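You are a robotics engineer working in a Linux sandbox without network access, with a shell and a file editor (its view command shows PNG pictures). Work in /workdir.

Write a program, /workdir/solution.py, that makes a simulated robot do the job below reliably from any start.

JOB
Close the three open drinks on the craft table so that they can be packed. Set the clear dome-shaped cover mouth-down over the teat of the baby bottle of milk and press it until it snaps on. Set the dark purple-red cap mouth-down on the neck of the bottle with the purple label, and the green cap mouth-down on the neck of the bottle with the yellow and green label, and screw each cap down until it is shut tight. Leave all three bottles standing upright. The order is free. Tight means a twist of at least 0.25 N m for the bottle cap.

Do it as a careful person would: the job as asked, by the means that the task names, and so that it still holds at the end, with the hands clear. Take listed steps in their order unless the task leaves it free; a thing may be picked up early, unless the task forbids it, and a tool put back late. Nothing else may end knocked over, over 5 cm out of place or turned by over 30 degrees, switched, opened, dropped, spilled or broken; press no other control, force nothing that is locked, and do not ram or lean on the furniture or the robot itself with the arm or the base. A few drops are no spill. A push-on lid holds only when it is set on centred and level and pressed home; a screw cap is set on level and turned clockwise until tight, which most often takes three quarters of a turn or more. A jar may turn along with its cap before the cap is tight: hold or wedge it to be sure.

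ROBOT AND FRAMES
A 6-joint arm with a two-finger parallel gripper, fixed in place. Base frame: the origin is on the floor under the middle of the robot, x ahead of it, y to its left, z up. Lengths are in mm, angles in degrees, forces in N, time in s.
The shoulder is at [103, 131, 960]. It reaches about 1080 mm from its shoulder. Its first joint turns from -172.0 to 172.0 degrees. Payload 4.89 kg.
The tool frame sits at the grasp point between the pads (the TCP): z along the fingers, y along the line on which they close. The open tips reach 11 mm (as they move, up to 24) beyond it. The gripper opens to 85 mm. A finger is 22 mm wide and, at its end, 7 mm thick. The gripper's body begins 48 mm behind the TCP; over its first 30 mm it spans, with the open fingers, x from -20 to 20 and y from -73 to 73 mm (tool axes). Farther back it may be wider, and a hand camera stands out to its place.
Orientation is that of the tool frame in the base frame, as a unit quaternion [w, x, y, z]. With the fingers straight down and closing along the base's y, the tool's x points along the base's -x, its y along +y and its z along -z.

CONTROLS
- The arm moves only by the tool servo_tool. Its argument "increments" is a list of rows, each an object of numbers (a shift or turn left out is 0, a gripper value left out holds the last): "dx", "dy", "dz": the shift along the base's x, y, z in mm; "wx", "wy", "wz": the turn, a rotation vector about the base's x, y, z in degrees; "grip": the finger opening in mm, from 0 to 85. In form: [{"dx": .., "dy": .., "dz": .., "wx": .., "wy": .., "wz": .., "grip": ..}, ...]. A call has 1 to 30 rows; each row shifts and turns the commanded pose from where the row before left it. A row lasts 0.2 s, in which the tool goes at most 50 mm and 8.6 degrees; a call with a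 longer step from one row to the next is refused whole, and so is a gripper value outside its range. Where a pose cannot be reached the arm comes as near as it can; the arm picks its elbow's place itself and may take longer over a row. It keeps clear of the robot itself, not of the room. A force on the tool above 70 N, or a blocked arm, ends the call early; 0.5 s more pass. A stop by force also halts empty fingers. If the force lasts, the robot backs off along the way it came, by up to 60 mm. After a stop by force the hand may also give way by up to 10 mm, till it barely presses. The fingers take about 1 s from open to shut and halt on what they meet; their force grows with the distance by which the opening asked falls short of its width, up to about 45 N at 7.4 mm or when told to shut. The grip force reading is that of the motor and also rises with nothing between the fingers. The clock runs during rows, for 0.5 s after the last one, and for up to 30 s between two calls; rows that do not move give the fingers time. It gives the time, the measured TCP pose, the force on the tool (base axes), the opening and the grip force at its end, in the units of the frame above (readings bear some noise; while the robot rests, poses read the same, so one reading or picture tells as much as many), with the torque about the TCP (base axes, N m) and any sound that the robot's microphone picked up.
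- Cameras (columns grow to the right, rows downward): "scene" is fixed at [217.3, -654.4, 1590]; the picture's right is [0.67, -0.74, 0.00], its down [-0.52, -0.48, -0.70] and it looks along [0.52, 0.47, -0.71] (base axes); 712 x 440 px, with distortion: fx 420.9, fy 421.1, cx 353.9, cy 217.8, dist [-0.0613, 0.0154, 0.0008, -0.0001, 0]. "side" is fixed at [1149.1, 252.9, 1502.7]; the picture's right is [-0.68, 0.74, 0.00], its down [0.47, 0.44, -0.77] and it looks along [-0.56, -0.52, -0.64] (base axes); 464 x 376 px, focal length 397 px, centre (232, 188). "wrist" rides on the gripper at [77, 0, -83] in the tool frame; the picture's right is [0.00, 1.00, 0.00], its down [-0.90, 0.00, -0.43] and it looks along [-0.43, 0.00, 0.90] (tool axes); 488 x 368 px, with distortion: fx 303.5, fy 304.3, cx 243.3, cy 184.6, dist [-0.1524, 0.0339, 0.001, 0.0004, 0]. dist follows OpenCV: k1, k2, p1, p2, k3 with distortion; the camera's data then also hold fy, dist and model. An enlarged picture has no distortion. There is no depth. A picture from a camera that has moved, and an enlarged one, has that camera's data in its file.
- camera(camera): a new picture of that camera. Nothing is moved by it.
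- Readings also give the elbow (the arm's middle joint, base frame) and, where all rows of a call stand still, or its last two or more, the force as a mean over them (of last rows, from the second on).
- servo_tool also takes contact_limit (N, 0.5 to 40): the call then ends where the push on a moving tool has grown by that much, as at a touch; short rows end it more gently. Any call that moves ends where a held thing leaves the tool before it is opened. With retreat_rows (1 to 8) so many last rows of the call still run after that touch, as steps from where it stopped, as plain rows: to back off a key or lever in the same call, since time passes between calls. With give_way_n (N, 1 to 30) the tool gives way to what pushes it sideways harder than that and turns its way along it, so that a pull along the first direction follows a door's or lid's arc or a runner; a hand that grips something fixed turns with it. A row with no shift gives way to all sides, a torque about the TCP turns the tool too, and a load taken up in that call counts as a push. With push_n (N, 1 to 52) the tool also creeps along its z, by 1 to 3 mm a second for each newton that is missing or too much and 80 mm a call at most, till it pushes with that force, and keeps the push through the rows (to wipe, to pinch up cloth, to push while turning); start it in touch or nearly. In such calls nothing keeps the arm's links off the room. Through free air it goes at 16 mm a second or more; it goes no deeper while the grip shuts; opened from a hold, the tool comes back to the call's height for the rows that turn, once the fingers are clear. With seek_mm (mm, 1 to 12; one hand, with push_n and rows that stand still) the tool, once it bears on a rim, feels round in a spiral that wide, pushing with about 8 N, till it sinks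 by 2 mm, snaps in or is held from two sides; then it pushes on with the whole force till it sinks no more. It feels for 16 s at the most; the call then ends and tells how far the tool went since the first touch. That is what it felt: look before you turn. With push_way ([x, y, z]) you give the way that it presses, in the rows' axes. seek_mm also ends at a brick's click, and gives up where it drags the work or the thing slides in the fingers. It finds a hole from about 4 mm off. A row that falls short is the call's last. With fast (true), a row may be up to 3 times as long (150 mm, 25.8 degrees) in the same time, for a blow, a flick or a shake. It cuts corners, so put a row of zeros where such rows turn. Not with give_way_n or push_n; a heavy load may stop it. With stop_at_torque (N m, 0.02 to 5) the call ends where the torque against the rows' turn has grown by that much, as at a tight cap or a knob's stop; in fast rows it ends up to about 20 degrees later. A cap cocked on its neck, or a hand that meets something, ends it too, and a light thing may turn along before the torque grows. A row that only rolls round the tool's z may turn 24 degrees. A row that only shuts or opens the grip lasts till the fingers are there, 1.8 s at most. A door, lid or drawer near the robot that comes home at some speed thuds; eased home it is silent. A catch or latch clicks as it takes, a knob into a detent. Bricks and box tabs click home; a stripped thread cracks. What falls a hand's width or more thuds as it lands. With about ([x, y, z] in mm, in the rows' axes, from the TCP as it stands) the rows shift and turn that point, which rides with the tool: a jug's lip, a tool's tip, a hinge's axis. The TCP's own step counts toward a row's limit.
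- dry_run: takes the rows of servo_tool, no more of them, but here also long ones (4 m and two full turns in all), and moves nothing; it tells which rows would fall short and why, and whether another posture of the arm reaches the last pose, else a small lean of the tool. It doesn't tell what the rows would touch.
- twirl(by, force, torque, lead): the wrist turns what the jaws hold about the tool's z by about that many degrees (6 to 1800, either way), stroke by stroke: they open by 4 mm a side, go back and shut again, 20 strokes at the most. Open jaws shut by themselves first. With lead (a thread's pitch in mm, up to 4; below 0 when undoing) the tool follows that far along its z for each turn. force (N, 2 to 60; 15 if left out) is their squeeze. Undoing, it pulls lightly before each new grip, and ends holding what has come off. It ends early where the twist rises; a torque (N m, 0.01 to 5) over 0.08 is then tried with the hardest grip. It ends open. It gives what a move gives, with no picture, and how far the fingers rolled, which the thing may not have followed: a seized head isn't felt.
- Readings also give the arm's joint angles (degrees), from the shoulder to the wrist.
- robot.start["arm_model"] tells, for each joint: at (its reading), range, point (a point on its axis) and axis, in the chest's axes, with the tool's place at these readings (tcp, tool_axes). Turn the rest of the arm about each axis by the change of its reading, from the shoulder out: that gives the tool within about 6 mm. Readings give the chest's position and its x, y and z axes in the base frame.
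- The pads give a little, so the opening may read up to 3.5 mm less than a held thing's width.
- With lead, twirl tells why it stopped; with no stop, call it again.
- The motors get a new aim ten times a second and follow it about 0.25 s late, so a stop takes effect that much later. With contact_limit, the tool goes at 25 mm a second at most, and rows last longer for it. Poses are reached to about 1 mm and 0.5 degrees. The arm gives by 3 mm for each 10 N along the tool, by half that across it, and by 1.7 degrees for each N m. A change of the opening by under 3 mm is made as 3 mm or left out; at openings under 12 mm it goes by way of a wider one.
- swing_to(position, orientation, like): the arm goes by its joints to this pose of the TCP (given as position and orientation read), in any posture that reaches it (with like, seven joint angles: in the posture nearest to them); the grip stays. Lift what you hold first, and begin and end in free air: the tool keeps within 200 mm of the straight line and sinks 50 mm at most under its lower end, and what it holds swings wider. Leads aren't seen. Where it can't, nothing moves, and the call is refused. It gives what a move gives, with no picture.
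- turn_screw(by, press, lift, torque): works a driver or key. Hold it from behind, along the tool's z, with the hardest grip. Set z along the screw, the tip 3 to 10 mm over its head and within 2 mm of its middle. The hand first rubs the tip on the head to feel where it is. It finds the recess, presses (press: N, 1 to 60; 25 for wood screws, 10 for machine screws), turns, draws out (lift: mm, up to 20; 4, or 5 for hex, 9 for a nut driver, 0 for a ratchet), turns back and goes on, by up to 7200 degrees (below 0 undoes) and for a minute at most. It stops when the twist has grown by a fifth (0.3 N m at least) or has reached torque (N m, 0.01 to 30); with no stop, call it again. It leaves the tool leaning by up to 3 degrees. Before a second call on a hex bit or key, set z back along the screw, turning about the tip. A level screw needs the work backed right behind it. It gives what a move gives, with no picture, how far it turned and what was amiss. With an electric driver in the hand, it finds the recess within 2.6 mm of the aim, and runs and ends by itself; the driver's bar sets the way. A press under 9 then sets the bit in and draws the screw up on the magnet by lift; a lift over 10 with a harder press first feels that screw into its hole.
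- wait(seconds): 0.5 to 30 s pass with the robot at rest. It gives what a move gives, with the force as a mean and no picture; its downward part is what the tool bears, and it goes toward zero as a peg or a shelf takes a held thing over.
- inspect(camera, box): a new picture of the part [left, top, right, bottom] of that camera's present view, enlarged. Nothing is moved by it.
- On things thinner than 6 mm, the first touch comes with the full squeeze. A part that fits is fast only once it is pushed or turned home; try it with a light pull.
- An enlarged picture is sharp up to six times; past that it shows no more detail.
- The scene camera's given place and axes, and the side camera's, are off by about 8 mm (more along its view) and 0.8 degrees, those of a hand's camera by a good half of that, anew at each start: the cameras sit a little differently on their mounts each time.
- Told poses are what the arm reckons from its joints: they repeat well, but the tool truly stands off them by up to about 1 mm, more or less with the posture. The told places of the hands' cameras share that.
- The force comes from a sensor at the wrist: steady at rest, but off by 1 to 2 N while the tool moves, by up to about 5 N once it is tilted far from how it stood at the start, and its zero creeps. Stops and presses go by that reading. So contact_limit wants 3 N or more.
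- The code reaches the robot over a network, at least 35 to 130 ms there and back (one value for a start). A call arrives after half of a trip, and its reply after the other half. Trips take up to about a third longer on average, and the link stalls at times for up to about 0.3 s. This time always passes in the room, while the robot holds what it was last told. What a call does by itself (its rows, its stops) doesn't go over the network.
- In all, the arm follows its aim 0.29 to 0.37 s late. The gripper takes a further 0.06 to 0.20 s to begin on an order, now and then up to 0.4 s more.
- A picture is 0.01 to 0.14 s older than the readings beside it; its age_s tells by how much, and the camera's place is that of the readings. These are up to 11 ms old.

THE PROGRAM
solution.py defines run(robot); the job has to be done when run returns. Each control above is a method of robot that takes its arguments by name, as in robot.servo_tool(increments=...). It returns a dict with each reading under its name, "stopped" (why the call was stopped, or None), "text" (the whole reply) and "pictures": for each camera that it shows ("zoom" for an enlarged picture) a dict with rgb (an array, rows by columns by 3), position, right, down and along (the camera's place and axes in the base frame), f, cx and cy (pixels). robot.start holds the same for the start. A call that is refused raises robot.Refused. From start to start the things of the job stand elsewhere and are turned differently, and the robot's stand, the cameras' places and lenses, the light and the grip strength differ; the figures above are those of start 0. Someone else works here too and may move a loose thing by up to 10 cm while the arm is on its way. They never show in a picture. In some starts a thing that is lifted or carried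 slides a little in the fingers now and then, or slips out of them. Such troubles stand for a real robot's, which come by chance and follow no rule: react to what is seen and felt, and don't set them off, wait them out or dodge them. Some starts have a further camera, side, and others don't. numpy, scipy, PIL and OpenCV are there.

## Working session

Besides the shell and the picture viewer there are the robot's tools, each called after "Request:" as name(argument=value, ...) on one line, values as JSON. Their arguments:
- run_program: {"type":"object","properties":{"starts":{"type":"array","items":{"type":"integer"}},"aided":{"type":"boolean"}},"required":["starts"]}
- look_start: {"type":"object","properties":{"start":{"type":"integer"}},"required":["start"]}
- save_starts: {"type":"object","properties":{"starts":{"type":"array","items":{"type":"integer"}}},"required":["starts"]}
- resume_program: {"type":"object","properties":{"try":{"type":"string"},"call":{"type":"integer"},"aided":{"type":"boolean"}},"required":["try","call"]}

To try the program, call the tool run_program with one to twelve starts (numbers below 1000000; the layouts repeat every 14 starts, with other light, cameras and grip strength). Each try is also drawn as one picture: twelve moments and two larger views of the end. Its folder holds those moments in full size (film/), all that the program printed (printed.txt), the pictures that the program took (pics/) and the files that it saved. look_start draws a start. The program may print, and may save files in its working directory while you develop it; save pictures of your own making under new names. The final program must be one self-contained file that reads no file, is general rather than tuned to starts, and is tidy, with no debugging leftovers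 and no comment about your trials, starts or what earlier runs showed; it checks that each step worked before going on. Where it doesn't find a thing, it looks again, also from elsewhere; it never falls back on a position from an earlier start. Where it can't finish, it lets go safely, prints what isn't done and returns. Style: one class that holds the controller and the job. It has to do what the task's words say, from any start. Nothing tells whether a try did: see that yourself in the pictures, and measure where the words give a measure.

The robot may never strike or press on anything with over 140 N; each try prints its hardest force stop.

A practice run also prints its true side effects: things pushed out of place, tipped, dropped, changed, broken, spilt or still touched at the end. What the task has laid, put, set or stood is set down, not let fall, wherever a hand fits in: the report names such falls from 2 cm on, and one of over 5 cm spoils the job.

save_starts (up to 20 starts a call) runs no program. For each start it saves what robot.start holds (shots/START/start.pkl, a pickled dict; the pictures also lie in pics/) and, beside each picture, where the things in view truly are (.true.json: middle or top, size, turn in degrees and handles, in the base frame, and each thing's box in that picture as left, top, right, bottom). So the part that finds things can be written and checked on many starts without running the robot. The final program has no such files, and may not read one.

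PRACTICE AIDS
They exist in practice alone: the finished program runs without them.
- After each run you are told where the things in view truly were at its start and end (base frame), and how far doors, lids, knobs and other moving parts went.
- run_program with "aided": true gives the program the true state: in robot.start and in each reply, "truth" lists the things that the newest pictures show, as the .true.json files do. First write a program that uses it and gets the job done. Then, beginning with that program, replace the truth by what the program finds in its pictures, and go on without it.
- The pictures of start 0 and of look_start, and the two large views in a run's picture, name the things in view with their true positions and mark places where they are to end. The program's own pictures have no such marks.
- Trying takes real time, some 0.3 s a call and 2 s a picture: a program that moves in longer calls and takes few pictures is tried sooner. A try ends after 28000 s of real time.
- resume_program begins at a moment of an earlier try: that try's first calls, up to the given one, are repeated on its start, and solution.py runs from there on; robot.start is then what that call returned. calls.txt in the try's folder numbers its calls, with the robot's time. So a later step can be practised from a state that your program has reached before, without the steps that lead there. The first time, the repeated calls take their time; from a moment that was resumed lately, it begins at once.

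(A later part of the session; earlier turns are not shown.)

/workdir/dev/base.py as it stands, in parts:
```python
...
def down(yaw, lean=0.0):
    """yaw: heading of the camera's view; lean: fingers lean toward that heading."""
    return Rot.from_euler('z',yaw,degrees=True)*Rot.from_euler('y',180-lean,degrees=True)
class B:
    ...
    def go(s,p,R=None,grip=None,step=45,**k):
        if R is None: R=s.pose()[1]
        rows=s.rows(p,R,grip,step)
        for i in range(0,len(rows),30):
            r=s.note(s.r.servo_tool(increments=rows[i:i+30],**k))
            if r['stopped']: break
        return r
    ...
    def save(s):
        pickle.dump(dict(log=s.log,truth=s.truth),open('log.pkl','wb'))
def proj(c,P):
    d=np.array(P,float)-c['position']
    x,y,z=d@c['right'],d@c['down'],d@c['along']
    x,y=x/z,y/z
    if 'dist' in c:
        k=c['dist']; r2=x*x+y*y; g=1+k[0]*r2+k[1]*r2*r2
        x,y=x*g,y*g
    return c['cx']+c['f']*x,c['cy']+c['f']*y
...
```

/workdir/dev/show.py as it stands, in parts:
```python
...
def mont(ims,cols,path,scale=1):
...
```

View /workdir/dev/v.png

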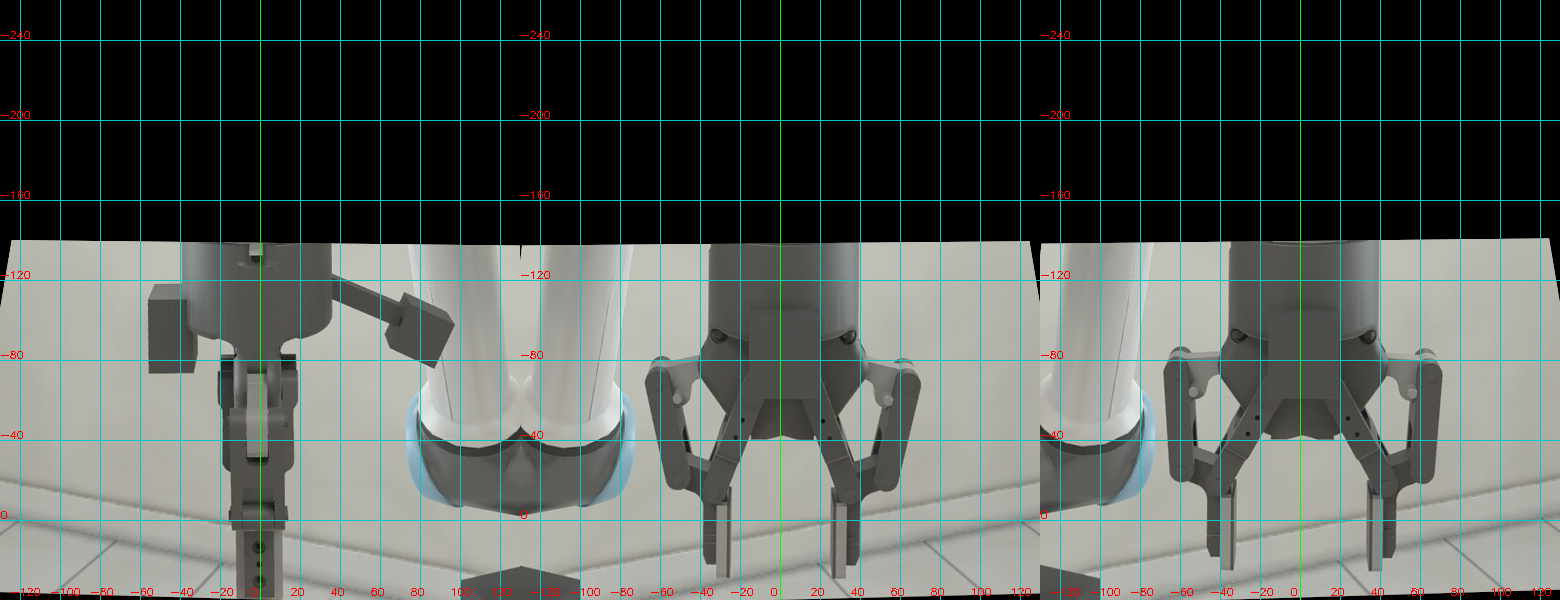

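```bash
cd /workdir; cat dev/base.py > solution.py; cat >> solution.py <<'E'
def run(robot):
    b=B(robot); T={}
    def shot(tag,box=None):
        r=b.shot(tag,'wrist',box)
        for t in r['truth']:
            if t['name'] in('bottle cap','teat cover','teat ring','cola bottle','cherry soda bottle'):
                k=t['name']
                if k=='bottle cap':
                    k=next((n for n in T if n.startswith('cap') and np.hypot(*(np.array(T[n]['centre'])-t['centre'])[:2])<20),'cap%d'%sum(n.startswith('cap') for n in T))
                if k in T and T[k]['centre']!=t['centre']: print('MOVED',tag,k,T[k]['centre'],t['centre'])
                T[k]=t
        b.log[-1]['T']=dict(T)
        return r
    def at(az,r,z): return np.array([60+r*np.cos(np.radians(az)),r*np.sin(np.radians(az)),z])
    def azi(p): return np.degrees(np.arctan2(p[1],p[0]-60))
    def clamp(p):
        p=np.array(p,float); m=np.hypot(np.sqrt(812**2-(p[2]+242-960)**2)+100,134)
        return at(azi(p),min(m,np.hypot(p[0]-60,p[1])),p[2])
    b.go([*b.last['position'][:2],1200])
    for az in (5,-17,-39,-61):
        b.go(at(az,580,1200),down(az)); shot('survey')
    az=-32
    for y in (-150,-60,30,120):
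        b.go(at(az,660,1040),down(az+y/2)); b.go(at(az,660,1040),down(az+y)); shot('cal')
    for y in (75,-105):
        b.go(at(az,660,1160),down(az)); b.go(at(az,660,1160),down(az+y)); shot('cal')
    b.go(at(az,660,1060),down(az))
    for k in list(T):
        c=np.array(T[k]['centre']); az=azi(c)
        b.go([*b.last['position'][:2],1030])
        if k.startswith('cap') or k=='teat cover':
            b.go(clamp([*c[:2],1020]),down(az),grip=64 if k=='teat cover' else 50); shot(k+':high')
            c=np.array(T[k]['centre'])
            best=None
            for y in range(-150,151,10):
                R=down(az+y); m=99
                for o in('teat ring','cola bottle','cherry soda bottle'):
                    d=R.inv().apply(np.array(T[o]['centre'])-c)[:2]
                    for x0,y0,r in [(0,0,43),(0,55,22),(0,-55,22),(0,35,22),(0,-35,22),(-40,0,24),(55,0,20),(84,0,23)]:
                        m=min(m,np.hypot(d[0]-x0,d[1]-y0)-r-32)
                s=min(m,25)-abs(y)*0.02
                if best is None or s>best[0]: best=(s,y,m)
            print(k,c,best)
            if best[2]<4: continue
            b.go(clamp([*c[:2],1020]),down(az+best[1]))
            b.go([*c[:2],950]); b.go([*c[:2],830],step=25); shot(k+':low')
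            b.go([*c[:2],790],step=20); shot(k+':at')
            b.go([*c[:2],950],step=25); b.go(clamp([*c[:2],1020]),down(az+best[1])); b.go(b.last['position'],down(az))
        else:
            top=T[k]['foot_top_z'][1]
            for y in(-90,90):
                b.go(clamp([*c[:2],1030]),down(az),grip=85)
                b.go(clamp([*c[:2],max(top+45,990)]),down(az+y)); r=shot(k+':near')
                u,v=proj(r['pictures']['wrist'],[*c[:2],top-25]); shot(k+':zoom',[int(u-80),int(v-60),int(u+80),int(v+60)])
            b.go(clamp([*c[:2],1030]),down(az))
    print(robot.dry_run(increments=[{'dx':100},{'dx':400}])['text'])
    b.save()
E
```

```text
(no output)
```

Request:
run_program(starts=[0,1,2], aided=true)

```text
start 0: the program ran to its end; ended at 128 s after 95 calls; force stops 0; side effects: none; picture: runs/010_start0/film.png
truly, at the start (base frame, mm): teat ring middle [955.0, -64.0, 898.0], turned -115.0 degrees; cherry soda bottle middle [856.0, -280.0, 856.0], turned 19.0 degrees; cola bottle middle [693.0, -490.0, 856.0], turned 36.0 degrees
truly, at the end (base frame, mm): teat ring middle [955.0, -64.0, 898.0], turned -115.0 degrees; cherry soda bottle middle [856.0, -280.0, 856.0], turned 19.0 degrees; cola bottle middle [693.0, -490.0, 856.0], turned 36.0 degrees; teat cover middle [799.0, -162.0, 769.0], turned -45.0 degrees; baby bottle middle [955.0, -64.0, 817.0], turned -115.0 degrees; bottle cap middle [658.0, -304.0, 758.0], turned -45.0 degrees; instruction sheet middle [1149.0, -240.0, 757.0], its own corners [[1066.0, -141.0, 757.0], [1028.0, -284.0, 757.0], [1231.0, -338.0, 756.0], [1269.0, -196.0, 757.0]], 100% lying open; craft leaflet middle [1152.0, -232.0, 756.0], its own corners [[1064.0, -139.0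, 756.0], [1034.0, -284.0, 757.0], [1240.0, -326.0, 756.0], [1270.0, -181.0, 756.0]], 100% lying open; flat gingham sweet bag middle [1138.0, -249.0, 753.0]
truly, parts that move: sunglasses right arm turns from 0 (shut) to 76 (open) degrees: -0 at the start, -0 to -0 on the way, -0 at the end
cap0 [ 516. -445.  758.] (25.0, 0, np.float64(93.350472180624))
cap1 [ 658. -304.  758.] (25.0, 0, np.float64(95.5062388012864))
teat cover [ 799. -162.  769.] (25.0, 0, np.float64(40.136434510093196))
would fall short: row 2 (row 2: joint 3 at its end (1 is at the shoulder); short by 384.0 mm and 0.0 degrees; no clear posture reaches the last pose from here)

start 1: the program ran to its end; ended at 119 s after 86 calls; force stops 0; side effects: none; picture: runs/010_start1/film.png
truly, at the start (base frame, mm): teat ring middle [816.0, -34.0, 898.0], turned -170.0 degrees; cherry soda bottle middle [517.0, -378.0, 856.0], turned -128.0 degrees; cola bottle middle [668.0, -334.0, 856.0], turned -146.0 degrees; bottle cap middle [587.0, -304.0, 758.0], turned -45.0 degrees; teat cover middle [728.0, -162.0, 769.0], turned -45.0 degrees
truly, at the end (base frame, mm): teat ring middle [816.0, -34.0, 898.0], turned -170.0 degrees; cherry soda bottle middle [517.0, -378.0, 856.0], turned -128.0 degrees; cola bottle middle [668.0, -334.0, 856.0], turned -146.0 degrees; bottle cap middle [446.0, -445.0, 758.0], turned -45.0 degrees; bottle cap middle [587.0, -304.0, 758.0], turned -45.0 degrees
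teat cover [ 728. -162.  769.] (25.0, 0, np.float64(51.774384655566124))
cap0 [ 587. -304.  758.] (np.float64(2.1588683121583445), -40, np.float64(2.9588683121583443))
cap1 [ 446. -445.  758.] (np.float64(16.232057973458765), 50, np.float64(17.232057973458765))
would fall short: row 2 (row 2: joint 3 at its end (1 is at the shoulder); short by 138.0 mm and 0.0 degrees; no clear posture reaches the last pose from here)

start 2: the program ran to its end; ended at 142 s after 95 calls; force stops 0; side effects: none; picture: runs/010_start2/film.png
truly, at the start (base frame, mm): teat ring middle [836.0, -236.0, 898.0], turned -66.0 degrees; cherry soda bottle middle [605.0, -424.0, 856.0], turned 133.0 degrees; cola bottle middle [375.0, -420.0, 856.0], turned -139.0 degrees; bottle cap middle [481.0, -410.0, 758.0], turned -45.0 degrees
truly, at the end (base frame, mm): teat ring middle [836.0, -236.0, 898.0], turned -66.0 degrees; cherry soda bottle middle [605.0, -424.0, 856.0], turned 133.0 degrees; cola bottle middle [375.0, -420.0, 856.0], turned -139.0 degrees; baby bottle middle [836.0, -236.0, 817.0], turned -66.0 degrees; teat cover middle [764.0, -127.0, 769.0], turned -45.0 degrees; bottle cap middle [622.0, -269.0, 758.0], turned -45.0 degrees; instruction sheet middle [1113.0, -205.0, 757.0], its own corners [[1031.0, -106.0, 757.0], [992.0, -249.0, 757.0], [1195.0, -304.0, 756.0], [1234.0, -161.0, 757.0]], 100% lying open; craft leaflet middle [1117.0, -197.0, 756.0], its own corners [[1028.0, -104.0, 756.0], [999.0, -249.0, 757.0], [1205.0, -291.0, 756.0], [1234.0, -146.0, 756.0]], 100% lying open; flat gingham sweet bag middle [1103.0, -214.0, 753.0]
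cap0 [ 481. -410.  758.] (np.float64(22.490114740013222), -90, np.float64(24.290114740013223))
cap1 [ 622. -269.  758.] (25.0, 0, np.float64(51.60575284117016))
teat cover [ 764. -127.  769.] (25.0, 0, np.float64(44.47088589193571))
would fall short: row 2 (row 2: joint 3 at its end (1 is at the shoulder); short by 343.0 mm and 0.0 degrees; no clear posture reaches the last pose from here)
```

```bash
cd /workdir; sed -i "/print(robot.dry_run/d; /print(k,c,best)/d; s/if best\[2\]<4/if best[2]<2.5/" solution.py; cp solution.py dev/collect.py
```

```text
(no output)
```

Request:
run_program(starts=[3,5,6,7,8,9,10,11,12,13,18], aided=true)

```text
start 3: the program ran to its end; ended at 134 s after 94 calls; force stops 0; side effects: none; picture: runs/011_start3/film.png
truly, at the start (base frame, mm): teat ring middle [709.0, -232.0, 898.0], turned -161.0 degrees; cherry soda bottle middle [668.0, -150.0, 856.0], turned -48.0 degrees; cola bottle middle [719.0, -432.0, 856.0], turned -45.0 degrees; bottle cap middle [446.0, -375.0, 758.0], turned -45.0 degrees
truly, at the end (base frame, mm): teat ring middle [709.0, -232.0, 898.0], turned -161.0 degrees; cherry soda bottle middle [668.0, -150.0, 856.0], turned -48.0 degrees; cola bottle middle [719.0, -432.0, 856.0], turned -45.0 degrees; teat cover middle [728.0, -92.0, 769.0], turned -45.0 degrees; baby bottle middle [709.0, -232.0, 817.0], turned -161.0 degrees; bottle cap middle [587.0, -233.0, 758.0], turned -45.0 degrees; instruction sheet middle [1078.0, -169.0, 757.0], its own corners [[996.0, -70.0, 757.0], [957.0, -213.0, 757.0], [1160.0, -268.0, 756.0], [1198.0, -125.0, 757.0]], 100% lying open; craft leaflet middle [1081.0, -161.0, 756.0], its own corners [[993.0, -68.0, 756.0], [964.0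, -213.0, 757.0], [1169.0, -255.0, 756.0], [1199.0, -110.0, 756.0]], 100% lying open; flat gingham sweet bag middle [1068.0, -178.0, 753.0]
truly, parts that move: flip spout turns from 0 (shut) to 108 (open) degrees: 108 at the start, 108 to 108 on the way, 108 at the end

start 5: the program ran to its end; ended at 141 s after 94 calls; force stops 0; side effects: none; picture: runs/011_start5/film.png
truly, at the start (base frame, mm): teat ring middle [759.0, -14.0, 898.0], turned -175.0 degrees; cherry soda bottle middle [697.0, -144.0, 856.0], turned -4.0 degrees; cola bottle middle [806.0, -419.0, 856.0], turned -62.0 degrees; baby bottle middle [759.0, -14.0, 817.0], turned -174.0 degrees; teat cover middle [799.0, -92.0, 769.0], turned -45.0 degrees; bottle cap middle [658.0, -233.0, 758.0], turned -45.0 degrees
truly, at the end (base frame, mm): teat ring middle [759.0, -14.0, 898.0], turned -175.0 degrees; cherry soda bottle middle [697.0, -144.0, 856.0], turned -4.0 degrees; cola bottle middle [806.0, -419.0, 856.0], turned -62.0 degrees; baby bottle middle [759.0, -14.0, 817.0], turned -174.0 degrees; teat cover middle [799.0, -92.0, 769.0], turned -45.0 degrees; bottle cap middle [658.0, -233.0, 758.0], turned -45.0 degrees; instruction sheet middle [1148.0, -169.0, 757.0], its own corners [[1066.0, -71.0, 757.0], [1028.0, -213.0, 757.0], [1231.0, -268.0, 756.0], [1269.0, -125.0, 757.0]], 100% lying open; craft leaflet middle [1152.0, -162.0, 756.0], its own corners [[1064.0, -68.0, 756.0], [1034.0, -214.0, 757.0], [1240.0, -255.0, 756.0], [1270.0, -110.0, 756.0]], 100% lying open; flat gingham sweet bag middle [1138.0, -179.0, 753.0]

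start 6: the program ran to its end; ended at 150 s after 94 calls; force stops 0; side effects: none; picture: runs/011_start6/film.png
truly, at the start (base frame, mm): teat ring middle [943.0, -59.0, 898.0], turned 127.0 degrees; cherry soda bottle middle [688.0, -214.0, 856.0], turned -178.0 degrees; cola bottle middle [615.0, -459.0, 856.0], turned 152.0 degrees
truly, at the end (base frame, mm): teat ring middle [943.0, -59.0, 898.0], turned 127.0 degrees; cherry soda bottle middle [688.0, -214.0, 856.0], turned -178.0 degrees; cola bottle middle [615.0, -459.0, 856.0], turned 152.0 degrees; teat cover middle [799.0, -162.0, 769.0], turned -45.0 degrees; baby bottle middle [943.0, -59.0, 817.0], turned 127.0 degrees; bottle cap middle [658.0, -304.0, 758.0], turned -45.0 degrees; instruction sheet middle [1149.0, -240.0, 757.0], its own corners [[1066.0, -141.0, 757.0], [1028.0, -284.0, 757.0], [1231.0, -338.0, 756.0], [1269.0, -196.0, 757.0]], 100% lying open; craft leaflet middle [1152.0, -232.0, 756.0], its own corners [[1064.0, -139.0, 756.0], [1034.0, -284.0, 757.0], [1240.0, -326.0, 756.0], [1270.0, -181.0, 756.0]], 100% lying open; flat gingham sweet bag middle [1138.0, -249.0, 753.0]
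truly, parts that move: sunglasses right arm turns from 0 (shut) to 76 (open) degrees: -0 at the start, -0 to -0 on the way, -0 at the end

start 7: the program ran to its end; ended at 122 s after 85 calls; force stops 0; side effects: none; picture: runs/011_start7/film.png
truly, at the start (base frame, mm): teat ring middle [926.0, -142.0, 898.0], turned 18.0 degrees; cherry soda bottle middle [687.0, -289.0, 856.0], turned -137.0 degrees; cola bottle middle [448.0, -506.0, 856.0], turned 46.0 degrees
truly, at the end (base frame, mm): teat ring middle [926.0, -142.0, 898.0], turned 18.0 degrees; cherry soda bottle middle [687.0, -289.0, 856.0], turned -137.0 degrees; cola bottle middle [448.0, -506.0, 856.0], turned 46.0 degrees; teat cover middle [764.0, -127.0, 769.0], turned -45.0 degrees; baby bottle middle [926.0, -142.0, 817.0], turned 18.0 degrees; bottle cap middle [622.0, -269.0, 758.0], turned -45.0 degrees; instruction sheet middle [1113.0, -205.0, 757.0], its own corners [[1031.0, -106.0, 757.0], [992.0, -249.0, 757.0], [1195.0, -304.0, 756.0], [1234.0, -161.0, 757.0]], 100% lying open; craft leaflet middle [1117.0, -197.0, 756.0], its own corners [[1028.0, -104.0, 756.0], [999.0, -249.0, 757.0], [1205.0, -291.0, 756.0], [1234.0, -146.0, 756.0]], 100% lying open; flat gingham sweet bag middle [1103.0, -214.0, 753.0]
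truly, parts that move: sunglasses right arm turns from 0 (shut) to 76 (open) degrees: -0 at the start, -0 to -0 on the way, -0 at the end

start 8: the program ran to its end; ended at 131 s after 94 calls; force stops 0; side effects: none; picture: runs/011_start8/film.png
truly, at the start (base frame, mm): teat ring middle [828.0, -287.0, 898.0], turned -52.0 degrees; cherry soda bottle middle [777.0, -409.0, 856.0], turned 81.0 degrees; cola bottle middle [609.0, -433.0, 856.0], turned 47.0 degrees; bottle cap middle [481.0, -410.0, 758.0], turned -45.0 degrees
truly, at the end (base frame, mm): teat ring middle [828.0, -287.0, 898.0], turned -52.0 degrees; cherry soda bottle middle [777.0, -409.0, 856.0], turned 81.0 degrees; cola bottle middle [609.0, -433.0, 856.0], turned 47.0 degrees; teat cover middle [764.0, -127.0, 769.0], turned -45.0 degrees; baby bottle middle [828.0, -287.0, 817.0], turned -52.0 degrees; bottle cap middle [622.0, -268.0, 758.0], turned -45.0 degrees; instruction sheet middle [1113.0, -204.0, 757.0], its own corners [[1031.0, -106.0, 757.0], [993.0, -248.0, 757.0], [1195.0, -303.0, 756.0], [1234.0, -160.0, 757.0]], 100% lying open; craft leaflet middle [1117.0, -197.0, 756.0], its own corners [[1028.0, -103.0, 756.0], [999.0, -248.0, 757.0], [1205.0, -290.0, 756.0], [1234.0, -145.0, 756.0]], 100% lying open; flat gingham sweet bag middle [1103.0, -214.0, 753.0]
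truly, parts that move: flip spout turns from 0 (shut) to 108 (open) degrees: 108 at the start, 108 to 108 on the way, 108 at the end

start 9: the program ran to its end; ended at 124 s after 85 calls; force stops 0; side effects: none; picture: runs/011_start9/film.png
truly, at the start (base frame, mm): teat ring middle [709.0, -350.0, 898.0], turned -149.0 degrees; cherry soda bottle middle [653.0, -250.0, 856.0], turned 174.0 degrees; cola bottle middle [502.0, -498.0, 856.0], turned -135.0 degrees; bottle cap middle [446.0, -445.0, 758.0], turned -45.0 degrees
truly, at the end (base frame, mm): teat ring middle [709.0, -350.0, 898.0], turned -149.0 degrees; cherry soda bottle middle [653.0, -250.0, 856.0], turned 174.0 degrees; cola bottle middle [502.0, -498.0, 856.0], turned -135.0 degrees; bottle cap middle [446.0, -445.0, 758.0], turned -45.0 degrees; bottle cap middle [587.0, -304.0, 758.0], turned -45.0 degrees; baby bottle middle [709.0, -350.0, 817.0], turned -149.0 degrees

start 10: the program ran to its end; ended at 131 s after 94 calls; force stops 0; side effects: none; picture: runs/011_start10/film.png
truly, at the start (base frame, mm): teat ring middle [868.0, -288.0, 898.0], turned -124.0 degrees; cherry soda bottle middle [685.0, -495.0, 856.0], turned -143.0 degrees; cola bottle middle [570.0, -621.0, 856.0], turned -24.0 degrees
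truly, at the end (base frame, mm): teat ring middle [868.0, -288.0, 898.0], turned -124.0 degrees; cherry soda bottle middle [685.0, -495.0, 856.0], turned -143.0 degrees; cola bottle middle [570.0, -621.0, 856.0], turned -24.0 degrees; teat cover middle [764.0, -127.0, 769.0], turned -45.0 degrees; baby bottle middle [868.0, -288.0, 817.0], turned -124.0 degrees; bottle cap middle [622.0, -268.0, 758.0], turned -45.0 degrees; instruction sheet middle [1113.0, -204.0, 757.0], its own corners [[1031.0, -106.0, 757.0], [993.0, -248.0, 757.0], [1195.0, -303.0, 756.0], [1234.0, -160.0, 757.0]], 100% lying open; craft leaflet middle [1117.0, -197.0, 756.0], its own corners [[1028.0, -103.0, 756.0], [999.0, -248.0, 757.0], [1205.0, -290.0, 756.0], [1234.0, -145.0, 756.0]], 100% lying open; flat gingham sweet bag middle [1103.0, -214.0, 753.0]
truly, parts that move: flip spout turns from 0 (shut) to 108 (open) degrees: 108 at the start, 108 to 108 on the way, 108 at the end; speckled pencil box lid turns from 0 (shut) to 115 (open) degrees: -0 at the start, -0 to -0 on the way, -0 at the end

start 11: the program ran to its end; ended at 122 s after 85 calls; force stops 0; side effects: none; picture: runs/011_start11/film.png
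truly, at the start (base frame, mm): teat ring middle [733.0, -202.0, 898.0], turned -113.0 degrees; cherry soda bottle middle [511.0, -273.0, 856.0], turned -18.0 degrees; cola bottle middle [527.0, -498.0, 856.0], turned 0.0 degrees; baby bottle middle [733.0, -202.0, 817.0], turned -113.0 degrees; bottle cap middle [622.0, -268.0, 758.0], turned -45.0 degrees; bottle cap middle [481.0, -410.0, 758.0], turned -45.0 degrees; teat cover middle [764.0, -127.0, 769.0], turned -45.0 degrees
truly, at the end (base frame, mm): teat ring middle [733.0, -202.0, 898.0], turned -113.0 degrees; cherry soda bottle middle [511.0, -273.0, 856.0], turned -18.0 degrees; cola bottle middle [527.0, -498.0, 856.0], turned 0.0 degrees; baby bottle middle [733.0, -202.0, 817.0], turned -113.0 degrees; teat cover middle [764.0, -127.0, 769.0], turned -45.0 degrees; bottle cap middle [622.0, -268.0, 758.0], turned -45.0 degrees; instruction sheet middle [1113.0, -204.0, 757.0], its own corners [[1031.0, -106.0, 757.0], [993.0, -248.0, 757.0], [1195.0, -303.0, 756.0], [1234.0, -160.0, 757.0]], 100% lying open; craft leaflet middle [1117.0, -197.0, 756.0], its own corners [[1028.0, -103.0, 756.0], [999.0, -248.0, 757.0], [1205.0, -290.0, 756.0], [1234.0, -145.0, 756.0]], 100% lying open; flat gingham sweet bag middle [1103.0, -214.0, 753.0]

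start 12: the program ran to its end; ended at 139 s after 94 calls; force stops 0; side effects: none; picture: runs/011_start12/film.png
truly, at the start (base frame, mm): teat ring middle [719.0, -377.0, 898.0], turned -21.0 degrees; cherry soda bottle middle [651.0, -245.0, 856.0], turned 101.0 degrees; cola bottle middle [355.0, -681.0, 856.0], turned -116.0 degrees
truly, at the end (base frame, mm): teat ring middle [719.0, -377.0, 898.0], turned -21.0 degrees; cherry soda bottle middle [651.0, -245.0, 856.0], turned 101.0 degrees; cola bottle middle [355.0, -681.0, 856.0], turned -116.0 degrees; bottle cap middle [446.0, -445.0, 758.0], turned -45.0 degrees; bottle cap middle [587.0, -304.0, 758.0], turned -45.0 degrees; baby bottle middle [719.0, -377.0, 817.0], turned -21.0 degrees

start 13: the program ran to its end; ended at 134 s after 94 calls; force stops 0; side effects: none; picture: runs/011_start13/film.png
truly, at the start (base frame, mm): teat ring middle [718.0, -134.0, 898.0], turned 143.0 degrees; cherry soda bottle middle [691.0, -374.0, 856.0], turned -72.0 degrees; cola bottle middle [456.0, -628.0, 856.0], turned -73.0 degrees; baby bottle middle [718.0, -134.0, 817.0], turned 143.0 degrees; bottle cap middle [622.0, -198.0, 758.0], turned -45.0 degrees
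truly, at the end (base frame, mm): teat ring middle [718.0, -134.0, 898.0], turned 143.0 degrees; cherry soda bottle middle [691.0, -374.0, 856.0], turned -72.0 degrees; cola bottle middle [456.0, -628.0, 856.0], turned -73.0 degrees; baby bottle middle [718.0, -134.0, 817.0], turned 143.0 degrees; teat cover middle [764.0, -56.0, 769.0], turned -45.0 degrees; bottle cap middle [622.0, -198.0, 758.0], turned -45.0 degrees; instruction sheet middle [1113.0, -134.0, 757.0], its own corners [[1031.0, -35.0, 757.0], [993.0, -178.0, 757.0], [1195.0, -232.0, 756.0], [1234.0, -90.0, 757.0]], 100% lying open; craft leaflet middle [1117.0, -126.0, 756.0], its own corners [[1028.0, -33.0, 756.0], [999.0, -178.0, 757.0], [1205.0, -220.0, 756.0], [1234.0, -75.0, 756.0]], 100% lying open; flat gingham sweet bag middle [1103.0, -143.0, 753.0]
truly, parts that move: flip spout turns from 0 (shut) to 108 (open) degrees: 108 at the start, 108 to 108 on the way, 108 at the end; speckled pencil box lid turns from 0 (shut) to 115 (open) degrees: -0 at the start, -0 to -0 on the way, -0 at the end

start 18: the program ran to its end; ended at 132 s after 94 calls; force stops 0; side effects: none; picture: runs/011_start18/film.png
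truly, at the start (base frame, mm): teat ring middle [812.0, -8.0, 898.0], turned 161.0 degrees; cherry soda bottle middle [658.0, -278.0, 856.0], turned 10.0 degrees; cola bottle middle [636.0, -494.0, 856.0], turned -96.0 degrees; teat cover middle [693.0, -127.0, 769.0], turned -45.0 degrees; bottle cap middle [552.0, -268.0, 758.0], turned -45.0 degrees
truly, at the end (base frame, mm): teat ring middle [812.0, -8.0, 898.0], turned 161.0 degrees; cherry soda bottle middle [658.0, -278.0, 856.0], turned 10.0 degrees; cola bottle middle [636.0, -494.0, 856.0], turned -96.0 degrees; bottle cap middle [410.0, -410.0, 758.0], turned -45.0 degrees; bottle cap middle [552.0, -268.0, 758.0], turned -45.0 degrees
truly, parts that move: speckled pencil box lid turns from 0 (shut) to 115 (open) degrees: -0 at the start, -0 to -0 on the way, -0 at the end
```

```bash
cd /workdir; cat > dev/data.py <<'E'
import pickle, glob, numpy as np
def runs():
    out={}
    for d in glob.glob('/workdir/runs/01[01]_start*'):
        out[int(d.split('start')[1])]=d
    return dict(sorted(out.items()))
def load(s):
    L=pickle.load(open(runs()[s]+'/log.pkl','rb'))['log']
    for e in L: e['p']=list(e['pic'].values())[0]
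    return L
def truth(L):
    T={k:np.array(v['centre'][:2]) for k,v in L[-1]['T'].items()}
    caps=sorted([v for k,v in T.items() if k.startswith('cap')],key=lambda p:p[0])
    o={'dome':T['teat cover'],'baby':T['teat ring'],'cola':T['cola bottle'],'cherry':T['cherry soda bottle']}
    if len(caps)==2: o['green']=caps[0]; o['red']=caps[1]
    return o
E
python3 - <<'E'
import sys; sys.path.insert(0,'/workdir/dev')
from data import *; from show import *
ims=[]
for s in runs():
    L=load(s); print(s,{k:v.astype(int).tolist() for k,v in truth(L).items()}, round(L[0]['p']['f']), L[0]['p']['dist'][0], np.median(L[5]['p']['rgb'][:200].reshape(-1,3),0))
    im=L[1]['p']['rgb'][:,:,::-1].copy(); cv2.putText(im,str(s),(3,15),0,.6,(0,255,255),2); ims.append(im)
mont(ims[:12],4,'/workdir/dev/v.png',0.8)
E
grep -l MOVED runs/01[01]*/printed.txt
```

```text
0 {'dome': [799, -162], 'baby': [955, -64], 'cola': [693, -490], 'cherry': [856, -280], 'green': [516, -445], 'red': [658, -304]} 304 -0.1524 [153. 132. 112.]
1 {'dome': [728, -162], 'baby': [816, -34], 'cola': [668, -334], 'cherry': [517, -378], 'green': [446, -445], 'red': [587, -304]} 304 -0.1524 [140. 133. 122.]
2 {'dome': [764, -127], 'baby': [836, -236], 'cola': [375, -420], 'cherry': [605, -424], 'green': [481, -410], 'red': [622, -269]} 304 -0.1524 [150. 139. 124.]
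3 {'dome': [728, -92], 'baby': [709, -232], 'cola': [719, -432], 'cherry': [668, -150], 'green': [446, -375], 'red': [587, -233]} 304 -0.1524 [136. 123. 105.]
5 {'dome': [799, -92], 'baby': [759, -14], 'cola': [806, -419], 'cherry': [697, -144], 'green': [516, -375], 'red': [658, -233]} 304 -0.1524 [156. 138. 123.]
6 {'dome': [799, -162], 'baby': [943, -59], 'cola': [615, -459], 'cherry': [688, -214], 'green': [516, -445], 'red': [658, -304]} 304 -0.1524 [150. 143. 131.]
7 {'dome': [764, -127], 'baby': [926, -142], 'cola': [448, -506], 'cherry': [687, -289], 'green': [481, -410], 'red': [622, -269]} 304 -0.1524 [118. 105.  91.]
8 {'dome': [764, -127], 'baby': [828, -287], 'cola': [609, -433], 'cherry': [777, -409], 'green': [481, -410], 'red': [622, -268]} 304 -0.1524 [162. 147. 132.]
9 {'dome': [728, -162], 'baby': [709, -350], 'cola': [502, -498], 'cherry': [653, -250], 'green': [446, -445], 'red': [587, -304]} 304 -0.1524 [144. 130. 117.]
10 {'dome': [764, -127], 'baby': [868, -288], 'cola': [570, -621], 'cherry': [685, -495], 'green': [481, -410], 'red': [622, -268]} 304 -0.1524 [155. 142. 127.]
11 {'dome': [764, -127], 'baby': [733, -202], 'cola': [527, -498], 'cherry': [511, -273], 'green': [481, -410], 'red': [622, -268]} 304 -0.1524 [162. 147. 131.]
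12 {'dome': [728, -162], 'baby': [719, -377], 'cola': [355, -681], 'cherry': [651, -245], 'green': [446, -445], 'red': [587, -304]} 304 -0.1524 [133. 121. 103.]
13 {'dome': [764, -56], 'baby': [718, -134], 'cola': [456, -628], 'cherry': [691, -374], 'green': [481, -339], 'red': [622, -198]} 304 -0.1524 [159. 146. 137.]
18 {'dome': [693, -127], 'baby': [812, -8], 'cola': [636, -494], 'cherry': [658, -278], 'green': [410, -410], 'red': [552, -268]} 304 -0.1524 [145. 129. 114.]
```

View /workdir/dev/v.png

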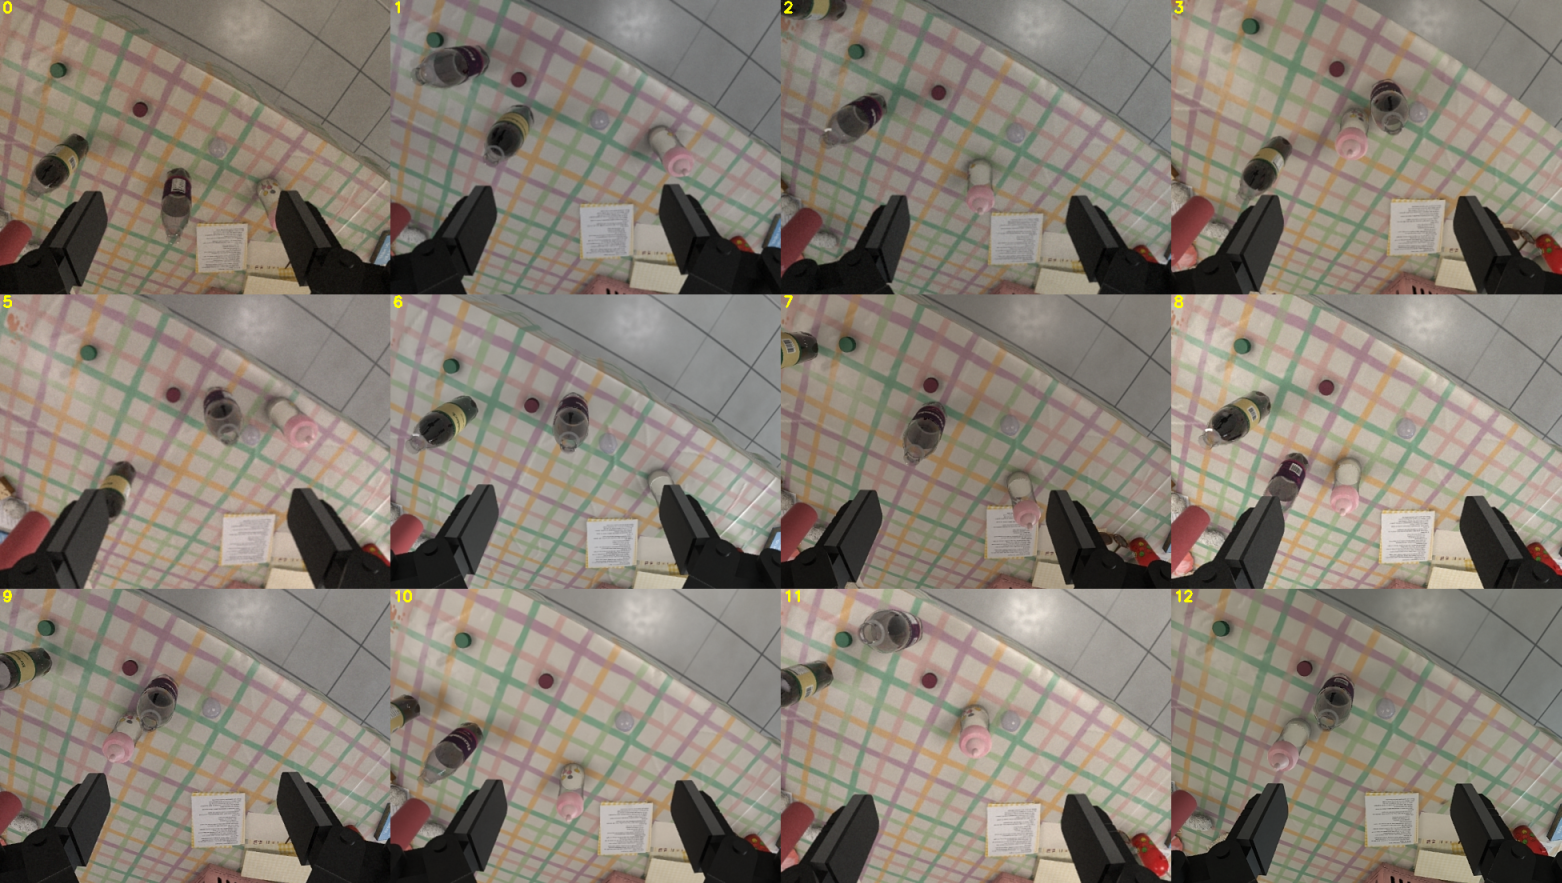

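```bash
cd /workdir; cat > dev/vis.py <<'E'
import numpy as np, cv2, itertools
from types import SimpleNamespace as NS
from scipy.spatial.transform import Rotation as Rot
from scipy.optimize import least_squares

def make_view(pic, mount=np.zeros(6)):
    axes=Rot.from_matrix(np.column_stack([pic['right'],pic['down'],pic['along']])).as_matrix()
    v=NS(rgb=pic['rgb'],told=(np.array(pic['position'],float),axes),
         K=np.array([[pic['f'],0,pic['cx']-.5],[0,pic.get('fy',pic['f']),pic['cy']-.5],[0,0,1]]),
         dist=np.array(pic.get('dist',np.zeros(5)),float))
    remount(v,mount); return v
def remount(v,mount):
    p,A=v.told
    v.eye=p+A@mount[:3]; v.axes=A@Rot.from_rotvec(mount[3:6],degrees=True).as_matrix()
def project(v,P):
    c=(np.asarray(P,float)-v.eye)@v.axes
    z=np.maximum(c[...,2],1e-3); x=c[...,0]/z; y=c[...,1]/z
    r2=np.minimum(x*x+y*y,4); k1,k2,p1,p2,k3=v.dist
    g=1+r2*(k1+r2*(k2+r2*k3))
    xd=x*g+2*p1*x*y+p2*(r2+2*x*x); yd=y*g+p1*(r2+2*y*y)+2*p2*x*y
    out=np.stack([v.K[0,0]*xd+v.K[0,2],v.K[1,1]*yd+v.K[1,2]],-1)
    out[r2>=4]=-1e4
    return out
def rays(v,px):
    n=cv2.undistortPointsIter(np.asarray(px,float).reshape(-1,1,2),v.K,v.dist,None,None,(3,30,1e-9)).reshape(-1,2)
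    return np.c_[n,np.ones(len(n))]
def hit(v,r,z):
    d=r@v.axes.T
    return v.eye[:2]+d[:,:2]*((z-v.eye[2])/d[:,2:])
def sample(img,px):
    px=px.astype(np.float32)
    return cv2.remap(img,px[...,0],px[...,1],cv2.INTER_LINEAR)
def grid(c,half,step):
    a=np.arange(-half,half+step/2,step)
    return np.stack(np.meshgrid(c[0]+a,c[1]+a),-1)
def lift(xy,z):
    return np.concatenate([xy,np.full(xy.shape[:-1]+(1,),float(z))],-1)
def chroma(v):
    l=np.log(cv2.GaussianBlur(v.rgb.astype(np.float32),(0,0),0.8)+8)
    return np.dstack([l[...,0]-l[...,1],l[...,2]-l[...,1]]), l.mean(2)

def calibrate(views,centre,table=750.,verbose=False):
    x=np.r_[np.zeros(6),table]
    tex=[]
    for v in views:
        c,l=chroma(v)
        ok=cv2.erode((l>np.median(l)-0.45).astype(np.float32),np.ones((5,5)),borderValue=0)
        tex.append(np.dstack([c,ok]))
    step=1.5; h=20
    G=grid(centre,330,step)
    for reach in (16,4,3):
        tops=[]
        for v,t in zip(views,tex):
            remount(v,x); top=sample(t,project(v,lift(G,x[6])))
            far=np.linalg.norm(G-v.eye[:2],axis=-1)>1.2*(v.eye[2]-x[6])
            top[far,2]=0
            tops.append((np.ascontiguousarray(top[...,:2]),cv2.blur(top[...,2],(2*h+1,)*2)>0.995))
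        pairs=[]
        for i,j in itertools.combinations(range(len(views)),2):
            (A,va),(B,vb)=tops[i],tops[j]; a=[];b=[]
            m=h+reach
            for r in range(m,len(G)-m,h):
                for c in range(m,len(G)-m,h):
                    if not(va[r,c] and vb[r,c]): continue
                    s=cv2.matchTemplate(B[r-m:r+m+1,c-m:c+m+1],A[r-h:r+h+1,c-h:c+h+1],cv2.TM_CCOEFF_NORMED)
                    y,xx=np.unravel_index(s.argmax(),s.shape)
                    if s[y,xx]<0.8 or min(y,xx)==0 or max(y,xx)==2*reach: continue
                    n=s[y-1:y+2,xx-1:xx+2].astype(float)
                    g=np.array([n[1,2]-n[1,0],n[2,1]-n[0,1]])/2
                    xy=(n[0,0]+n[2,2]-n[0,2]-n[2,0])/4
                    H=-np.array([[n[1,2]+n[1,0]-2*n[1,1],xy],[xy,n[2,1]+n[0,1]-2*n[1,1]]])
                    e=np.linalg.eigvalsh(H)
                    if e[0]<0.2*e[1]: continue
                    a.append(G[r,c]); b.append(G[r,c]+step*(np.array([xx,y])-reach+np.linalg.solve(H,g)))
            if a: pairs.append((i,j,rays(views[i],project(views[i],lift(np.array(a),x[6]))),rays(views[j],project(views[j],lift(np.array(b),x[6])))))
        def res(p):
            for v in views: remount(v,p)
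            return np.concatenate([(hit(views[i],a,p[6])-hit(views[j],b,p[6])).ravel() for i,j,a,b in pairs]+[p[:3]/10,p[3:6],[(p[6]-table)/1.]])
        f=least_squares(res,x,loss='soft_l1',f_scale=0.4); f=least_squares(res,f.x,loss='cauchy',f_scale=0.4); x=f.x
        if verbose: print(reach,len(f.fun)//2,np.round(x,2),np.median(abs(f.fun)).round(3))
    return x,len(f.fun)//2,np.median(abs(f.fun))
E
cat > dev/tcal.py <<'E'
import sys,time; sys.path.insert(0,'/workdir/dev')
from data import *; from vis import *
out={}
for s in runs():
    L=load(s); t=time.time()
    V=[make_view(e['p']) for e in L[:10]]
    x,n,m=calibrate(V,L[4]['pos'][:2])
    x2,n2,m2=calibrate(V[4:],L[4]['pos'][:2])
    print(s,np.round(x,2),n,round(m,2),'| diff',np.round(x2-x,2),n2,round(m2,2),round(time.time()-t,1)); out[s]=x
pickle.dump(out,open('/workdir/dev/cal.pkl','wb'))
E
python3 dev/tcal.py
```

```text
0 [ 1.9800e+00 -7.0300e+00  1.7440e+01  8.0000e-02 -4.0000e-02  2.3000e-01
  7.3198e+02] 3826 0.21 | diff [ 1.440e+00  1.501e+01 -3.128e+01 -1.000e-02 -4.200e-01  8.000e-01
  3.520e+01] 1214 0.14 9.8
1 [ 4.0800e+00  1.2810e+01 -2.5580e+01 -5.0000e-02  2.8000e-01  3.4000e-01
  7.7423e+02] 3480 0.2 | diff [  4.93 -10.38  23.    -0.04  -1.76   3.89 -24.25] 1058 0.14 8.6
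2 [-6.190e+00 -3.080e+00 -8.140e+00  1.000e-02 -3.800e-01 -1.900e-01
  7.501e+02] 4072 0.21 | diff [-1.49  0.14 -1.33 -0.05  0.5  -1.14 -0.06] 1215 0.17 9.8
3 [-1.0000e-01 -7.1000e+00  1.4800e+01 -2.5000e-01 -5.6000e-01 -2.3000e-01
  7.3713e+02] 3923 0.15 | diff [ 8.780e+00  5.750e+00 -1.149e+01  1.000e-02 -2.780e+00  5.690e+00
  1.288e+01] 1269 0.11 10.0
5 [-2.6700e+00 -3.4200e+00  1.5630e+01  1.8000e-01  7.0000e-02  2.8000e-01
  7.4008e+02] 4653 0.34 | diff [ -1.93 -21.26  46.41   0.06   0.89  -2.28 -49.9 ] 1477 0.19 11.1
6 [ 3.2000e+00  9.2300e+00 -2.3040e+01  1.6000e-01  3.2000e-01 -1.1000e-01
  7.7063e+02] 3170 0.19 | diff [ -4.8   -8.67  17.55  -0.     1.32  -2.52 -20.5 ] 1045 0.11 8.1
7 [ 5.6200e+00 -5.2400e+00  3.4000e+00 -4.2000e-01 -7.0000e-02  1.5000e-01
  7.4389e+02] 4329 0.3 | diff [ -0.54  -9.72  20.47  -0.     0.36  -1.13 -21.71] 1430 0.15 10.8
8 [-2.0400e+00  2.2500e+00 -4.6000e+00  3.1000e-01 -4.2000e-01  1.0000e-02
  7.6199e+02] 3473 0.18 | diff [ 2.700e+00  9.520e+00 -1.990e+01 -1.000e-02 -9.100e-01  2.020e+00
  2.308e+01] 1002 0.16 8.9
9 [ 1.0900e+00  2.2890e+01 -3.9960e+01 -8.0000e-02 -9.0000e-02  4.6000e-01
  7.9426e+02] 3255 0.26 | diff [ -1.56 -19.2   39.11  -0.05   0.55  -1.2  -44.18] 1025 0.11 9.0
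10 [-3.1000e-01  6.9100e+00 -1.5530e+01  2.7000e-01 -6.8000e-01 -2.2000e-01
  7.6453e+02] 4355 0.14 | diff [-4.04  0.74 -1.65 -0.04  1.25 -2.6   1.9 ] 1381 0.09 10.8
11 [ 3.0500e+00 -3.8200e+00  1.1160e+01 -8.0000e-02 -1.1000e-01  3.3000e-01
  7.4993e+02] 3850 0.17 | diff [-1.78  0.43 -1.25  0.02  0.68 -1.54  0.12] 1317 0.12 10.6
12 [-2.0200e+00  4.3000e-01 -1.1380e+01 -4.7000e-01 -8.0000e-02 -1.8000e-01
  7.5852e+02] 3941 0.23 | diff [  1.    -9.62  21.51   0.1   -0.21   0.28 -24.65] 1187 0.16 10.9
13 [ 1.4800e+00 -1.2480e+01  3.1310e+01 -2.4000e-01 -4.0000e-02  8.0000e-02
  7.1908e+02] 4308 0.21 | diff [  5.19  -5.53  12.93   0.06  -1.81   3.89 -14.96] 1274 0.12 10.6
18 [ 2.7300e+00  1.1230e+01 -1.2970e+01  4.0000e-02 -8.0000e-02 -3.9000e-01
  7.7564e+02] 3542 0.29 | diff [ -0.65 -23.23  46.89  -0.13   0.33  -0.85 -51.66] 1155 0.2 9.6
```

```bash
cd /workdir; sed -i 's|\[(p\[6\]-table)/1.\]|[0]|; s|def res(p):|def res(p):\n            p=np.r_[p[:6],table]|' dev/vis.py; sed -i '/x2,n2,m2=/d; s/print(s,np.round(x,2),n,round(m,2).*/print(s,np.round(x,2).tolist(),n,round(m,2)); out[s]=x/' dev/tcal.py; python3 dev/tcal.py; python3 - <<'E'
import sys; sys.path.insert(0,'/workdir/dev')
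from data import *; from show import *
ims=[]
for s in (0,1,7,9):
    L=load(s)
    for k,n in (('cola bottle:zoom',1),('cherry soda bottle:zoom',2),('teat ring:zoom',1)):
        for e in [e for e in L if e['tag']==k][:n]:
            ims.append(e['p']['rgb'][:,:,::-1].copy())
mont(ims,4,'/workdir/dev/v.png',0.8)
E
```

```text
0 [1.99, 0.7, 1.16, 0.07, -0.05, 0.23, 750.0] 3835 0.21
1 [4.12, 2.43, -3.76, -0.05, 0.28, 0.34, 750.0] 3492 0.21
2 [-6.19, -3.12, -8.05, 0.01, -0.38, -0.19, 750.0] 4072 0.21
3 [-0.1, -1.57, 3.19, -0.25, -0.56, -0.24, 750.0] 3924 0.15
5 [-2.64, 0.84, 6.78, 0.18, 0.07, 0.28, 750.0] 4653 0.35
6 [3.18, 0.37, -4.45, 0.16, 0.32, -0.1, 750.0] 3171 0.2
7 [5.63, -2.63, -2.13, -0.43, -0.07, 0.15, 750.0] 4329 0.3
8 [-2.06, -2.85, 6.3, 0.32, -0.42, 0.0, 750.0] 3479 0.18
9 [1.17, 3.96, -0.31, -0.08, -0.09, 0.45, 750.0] 3256 0.26
10 [-0.34, 0.65, -2.46, 0.26, -0.68, -0.22, 750.0] 4337 0.15
11 [3.05, -3.79, 11.09, -0.08, -0.11, 0.33, 750.0] 3850 0.17
12 [-1.99, -3.14, -3.64, -0.46, -0.08, -0.19, 750.0] 3937 0.24
13 [1.42, 0.83, 3.44, -0.24, -0.03, 0.05, 750.0] 4300 0.24
18 [2.73, 0.18, 10.1, 0.03, -0.08, -0.39, 750.0] 3557 0.3
```

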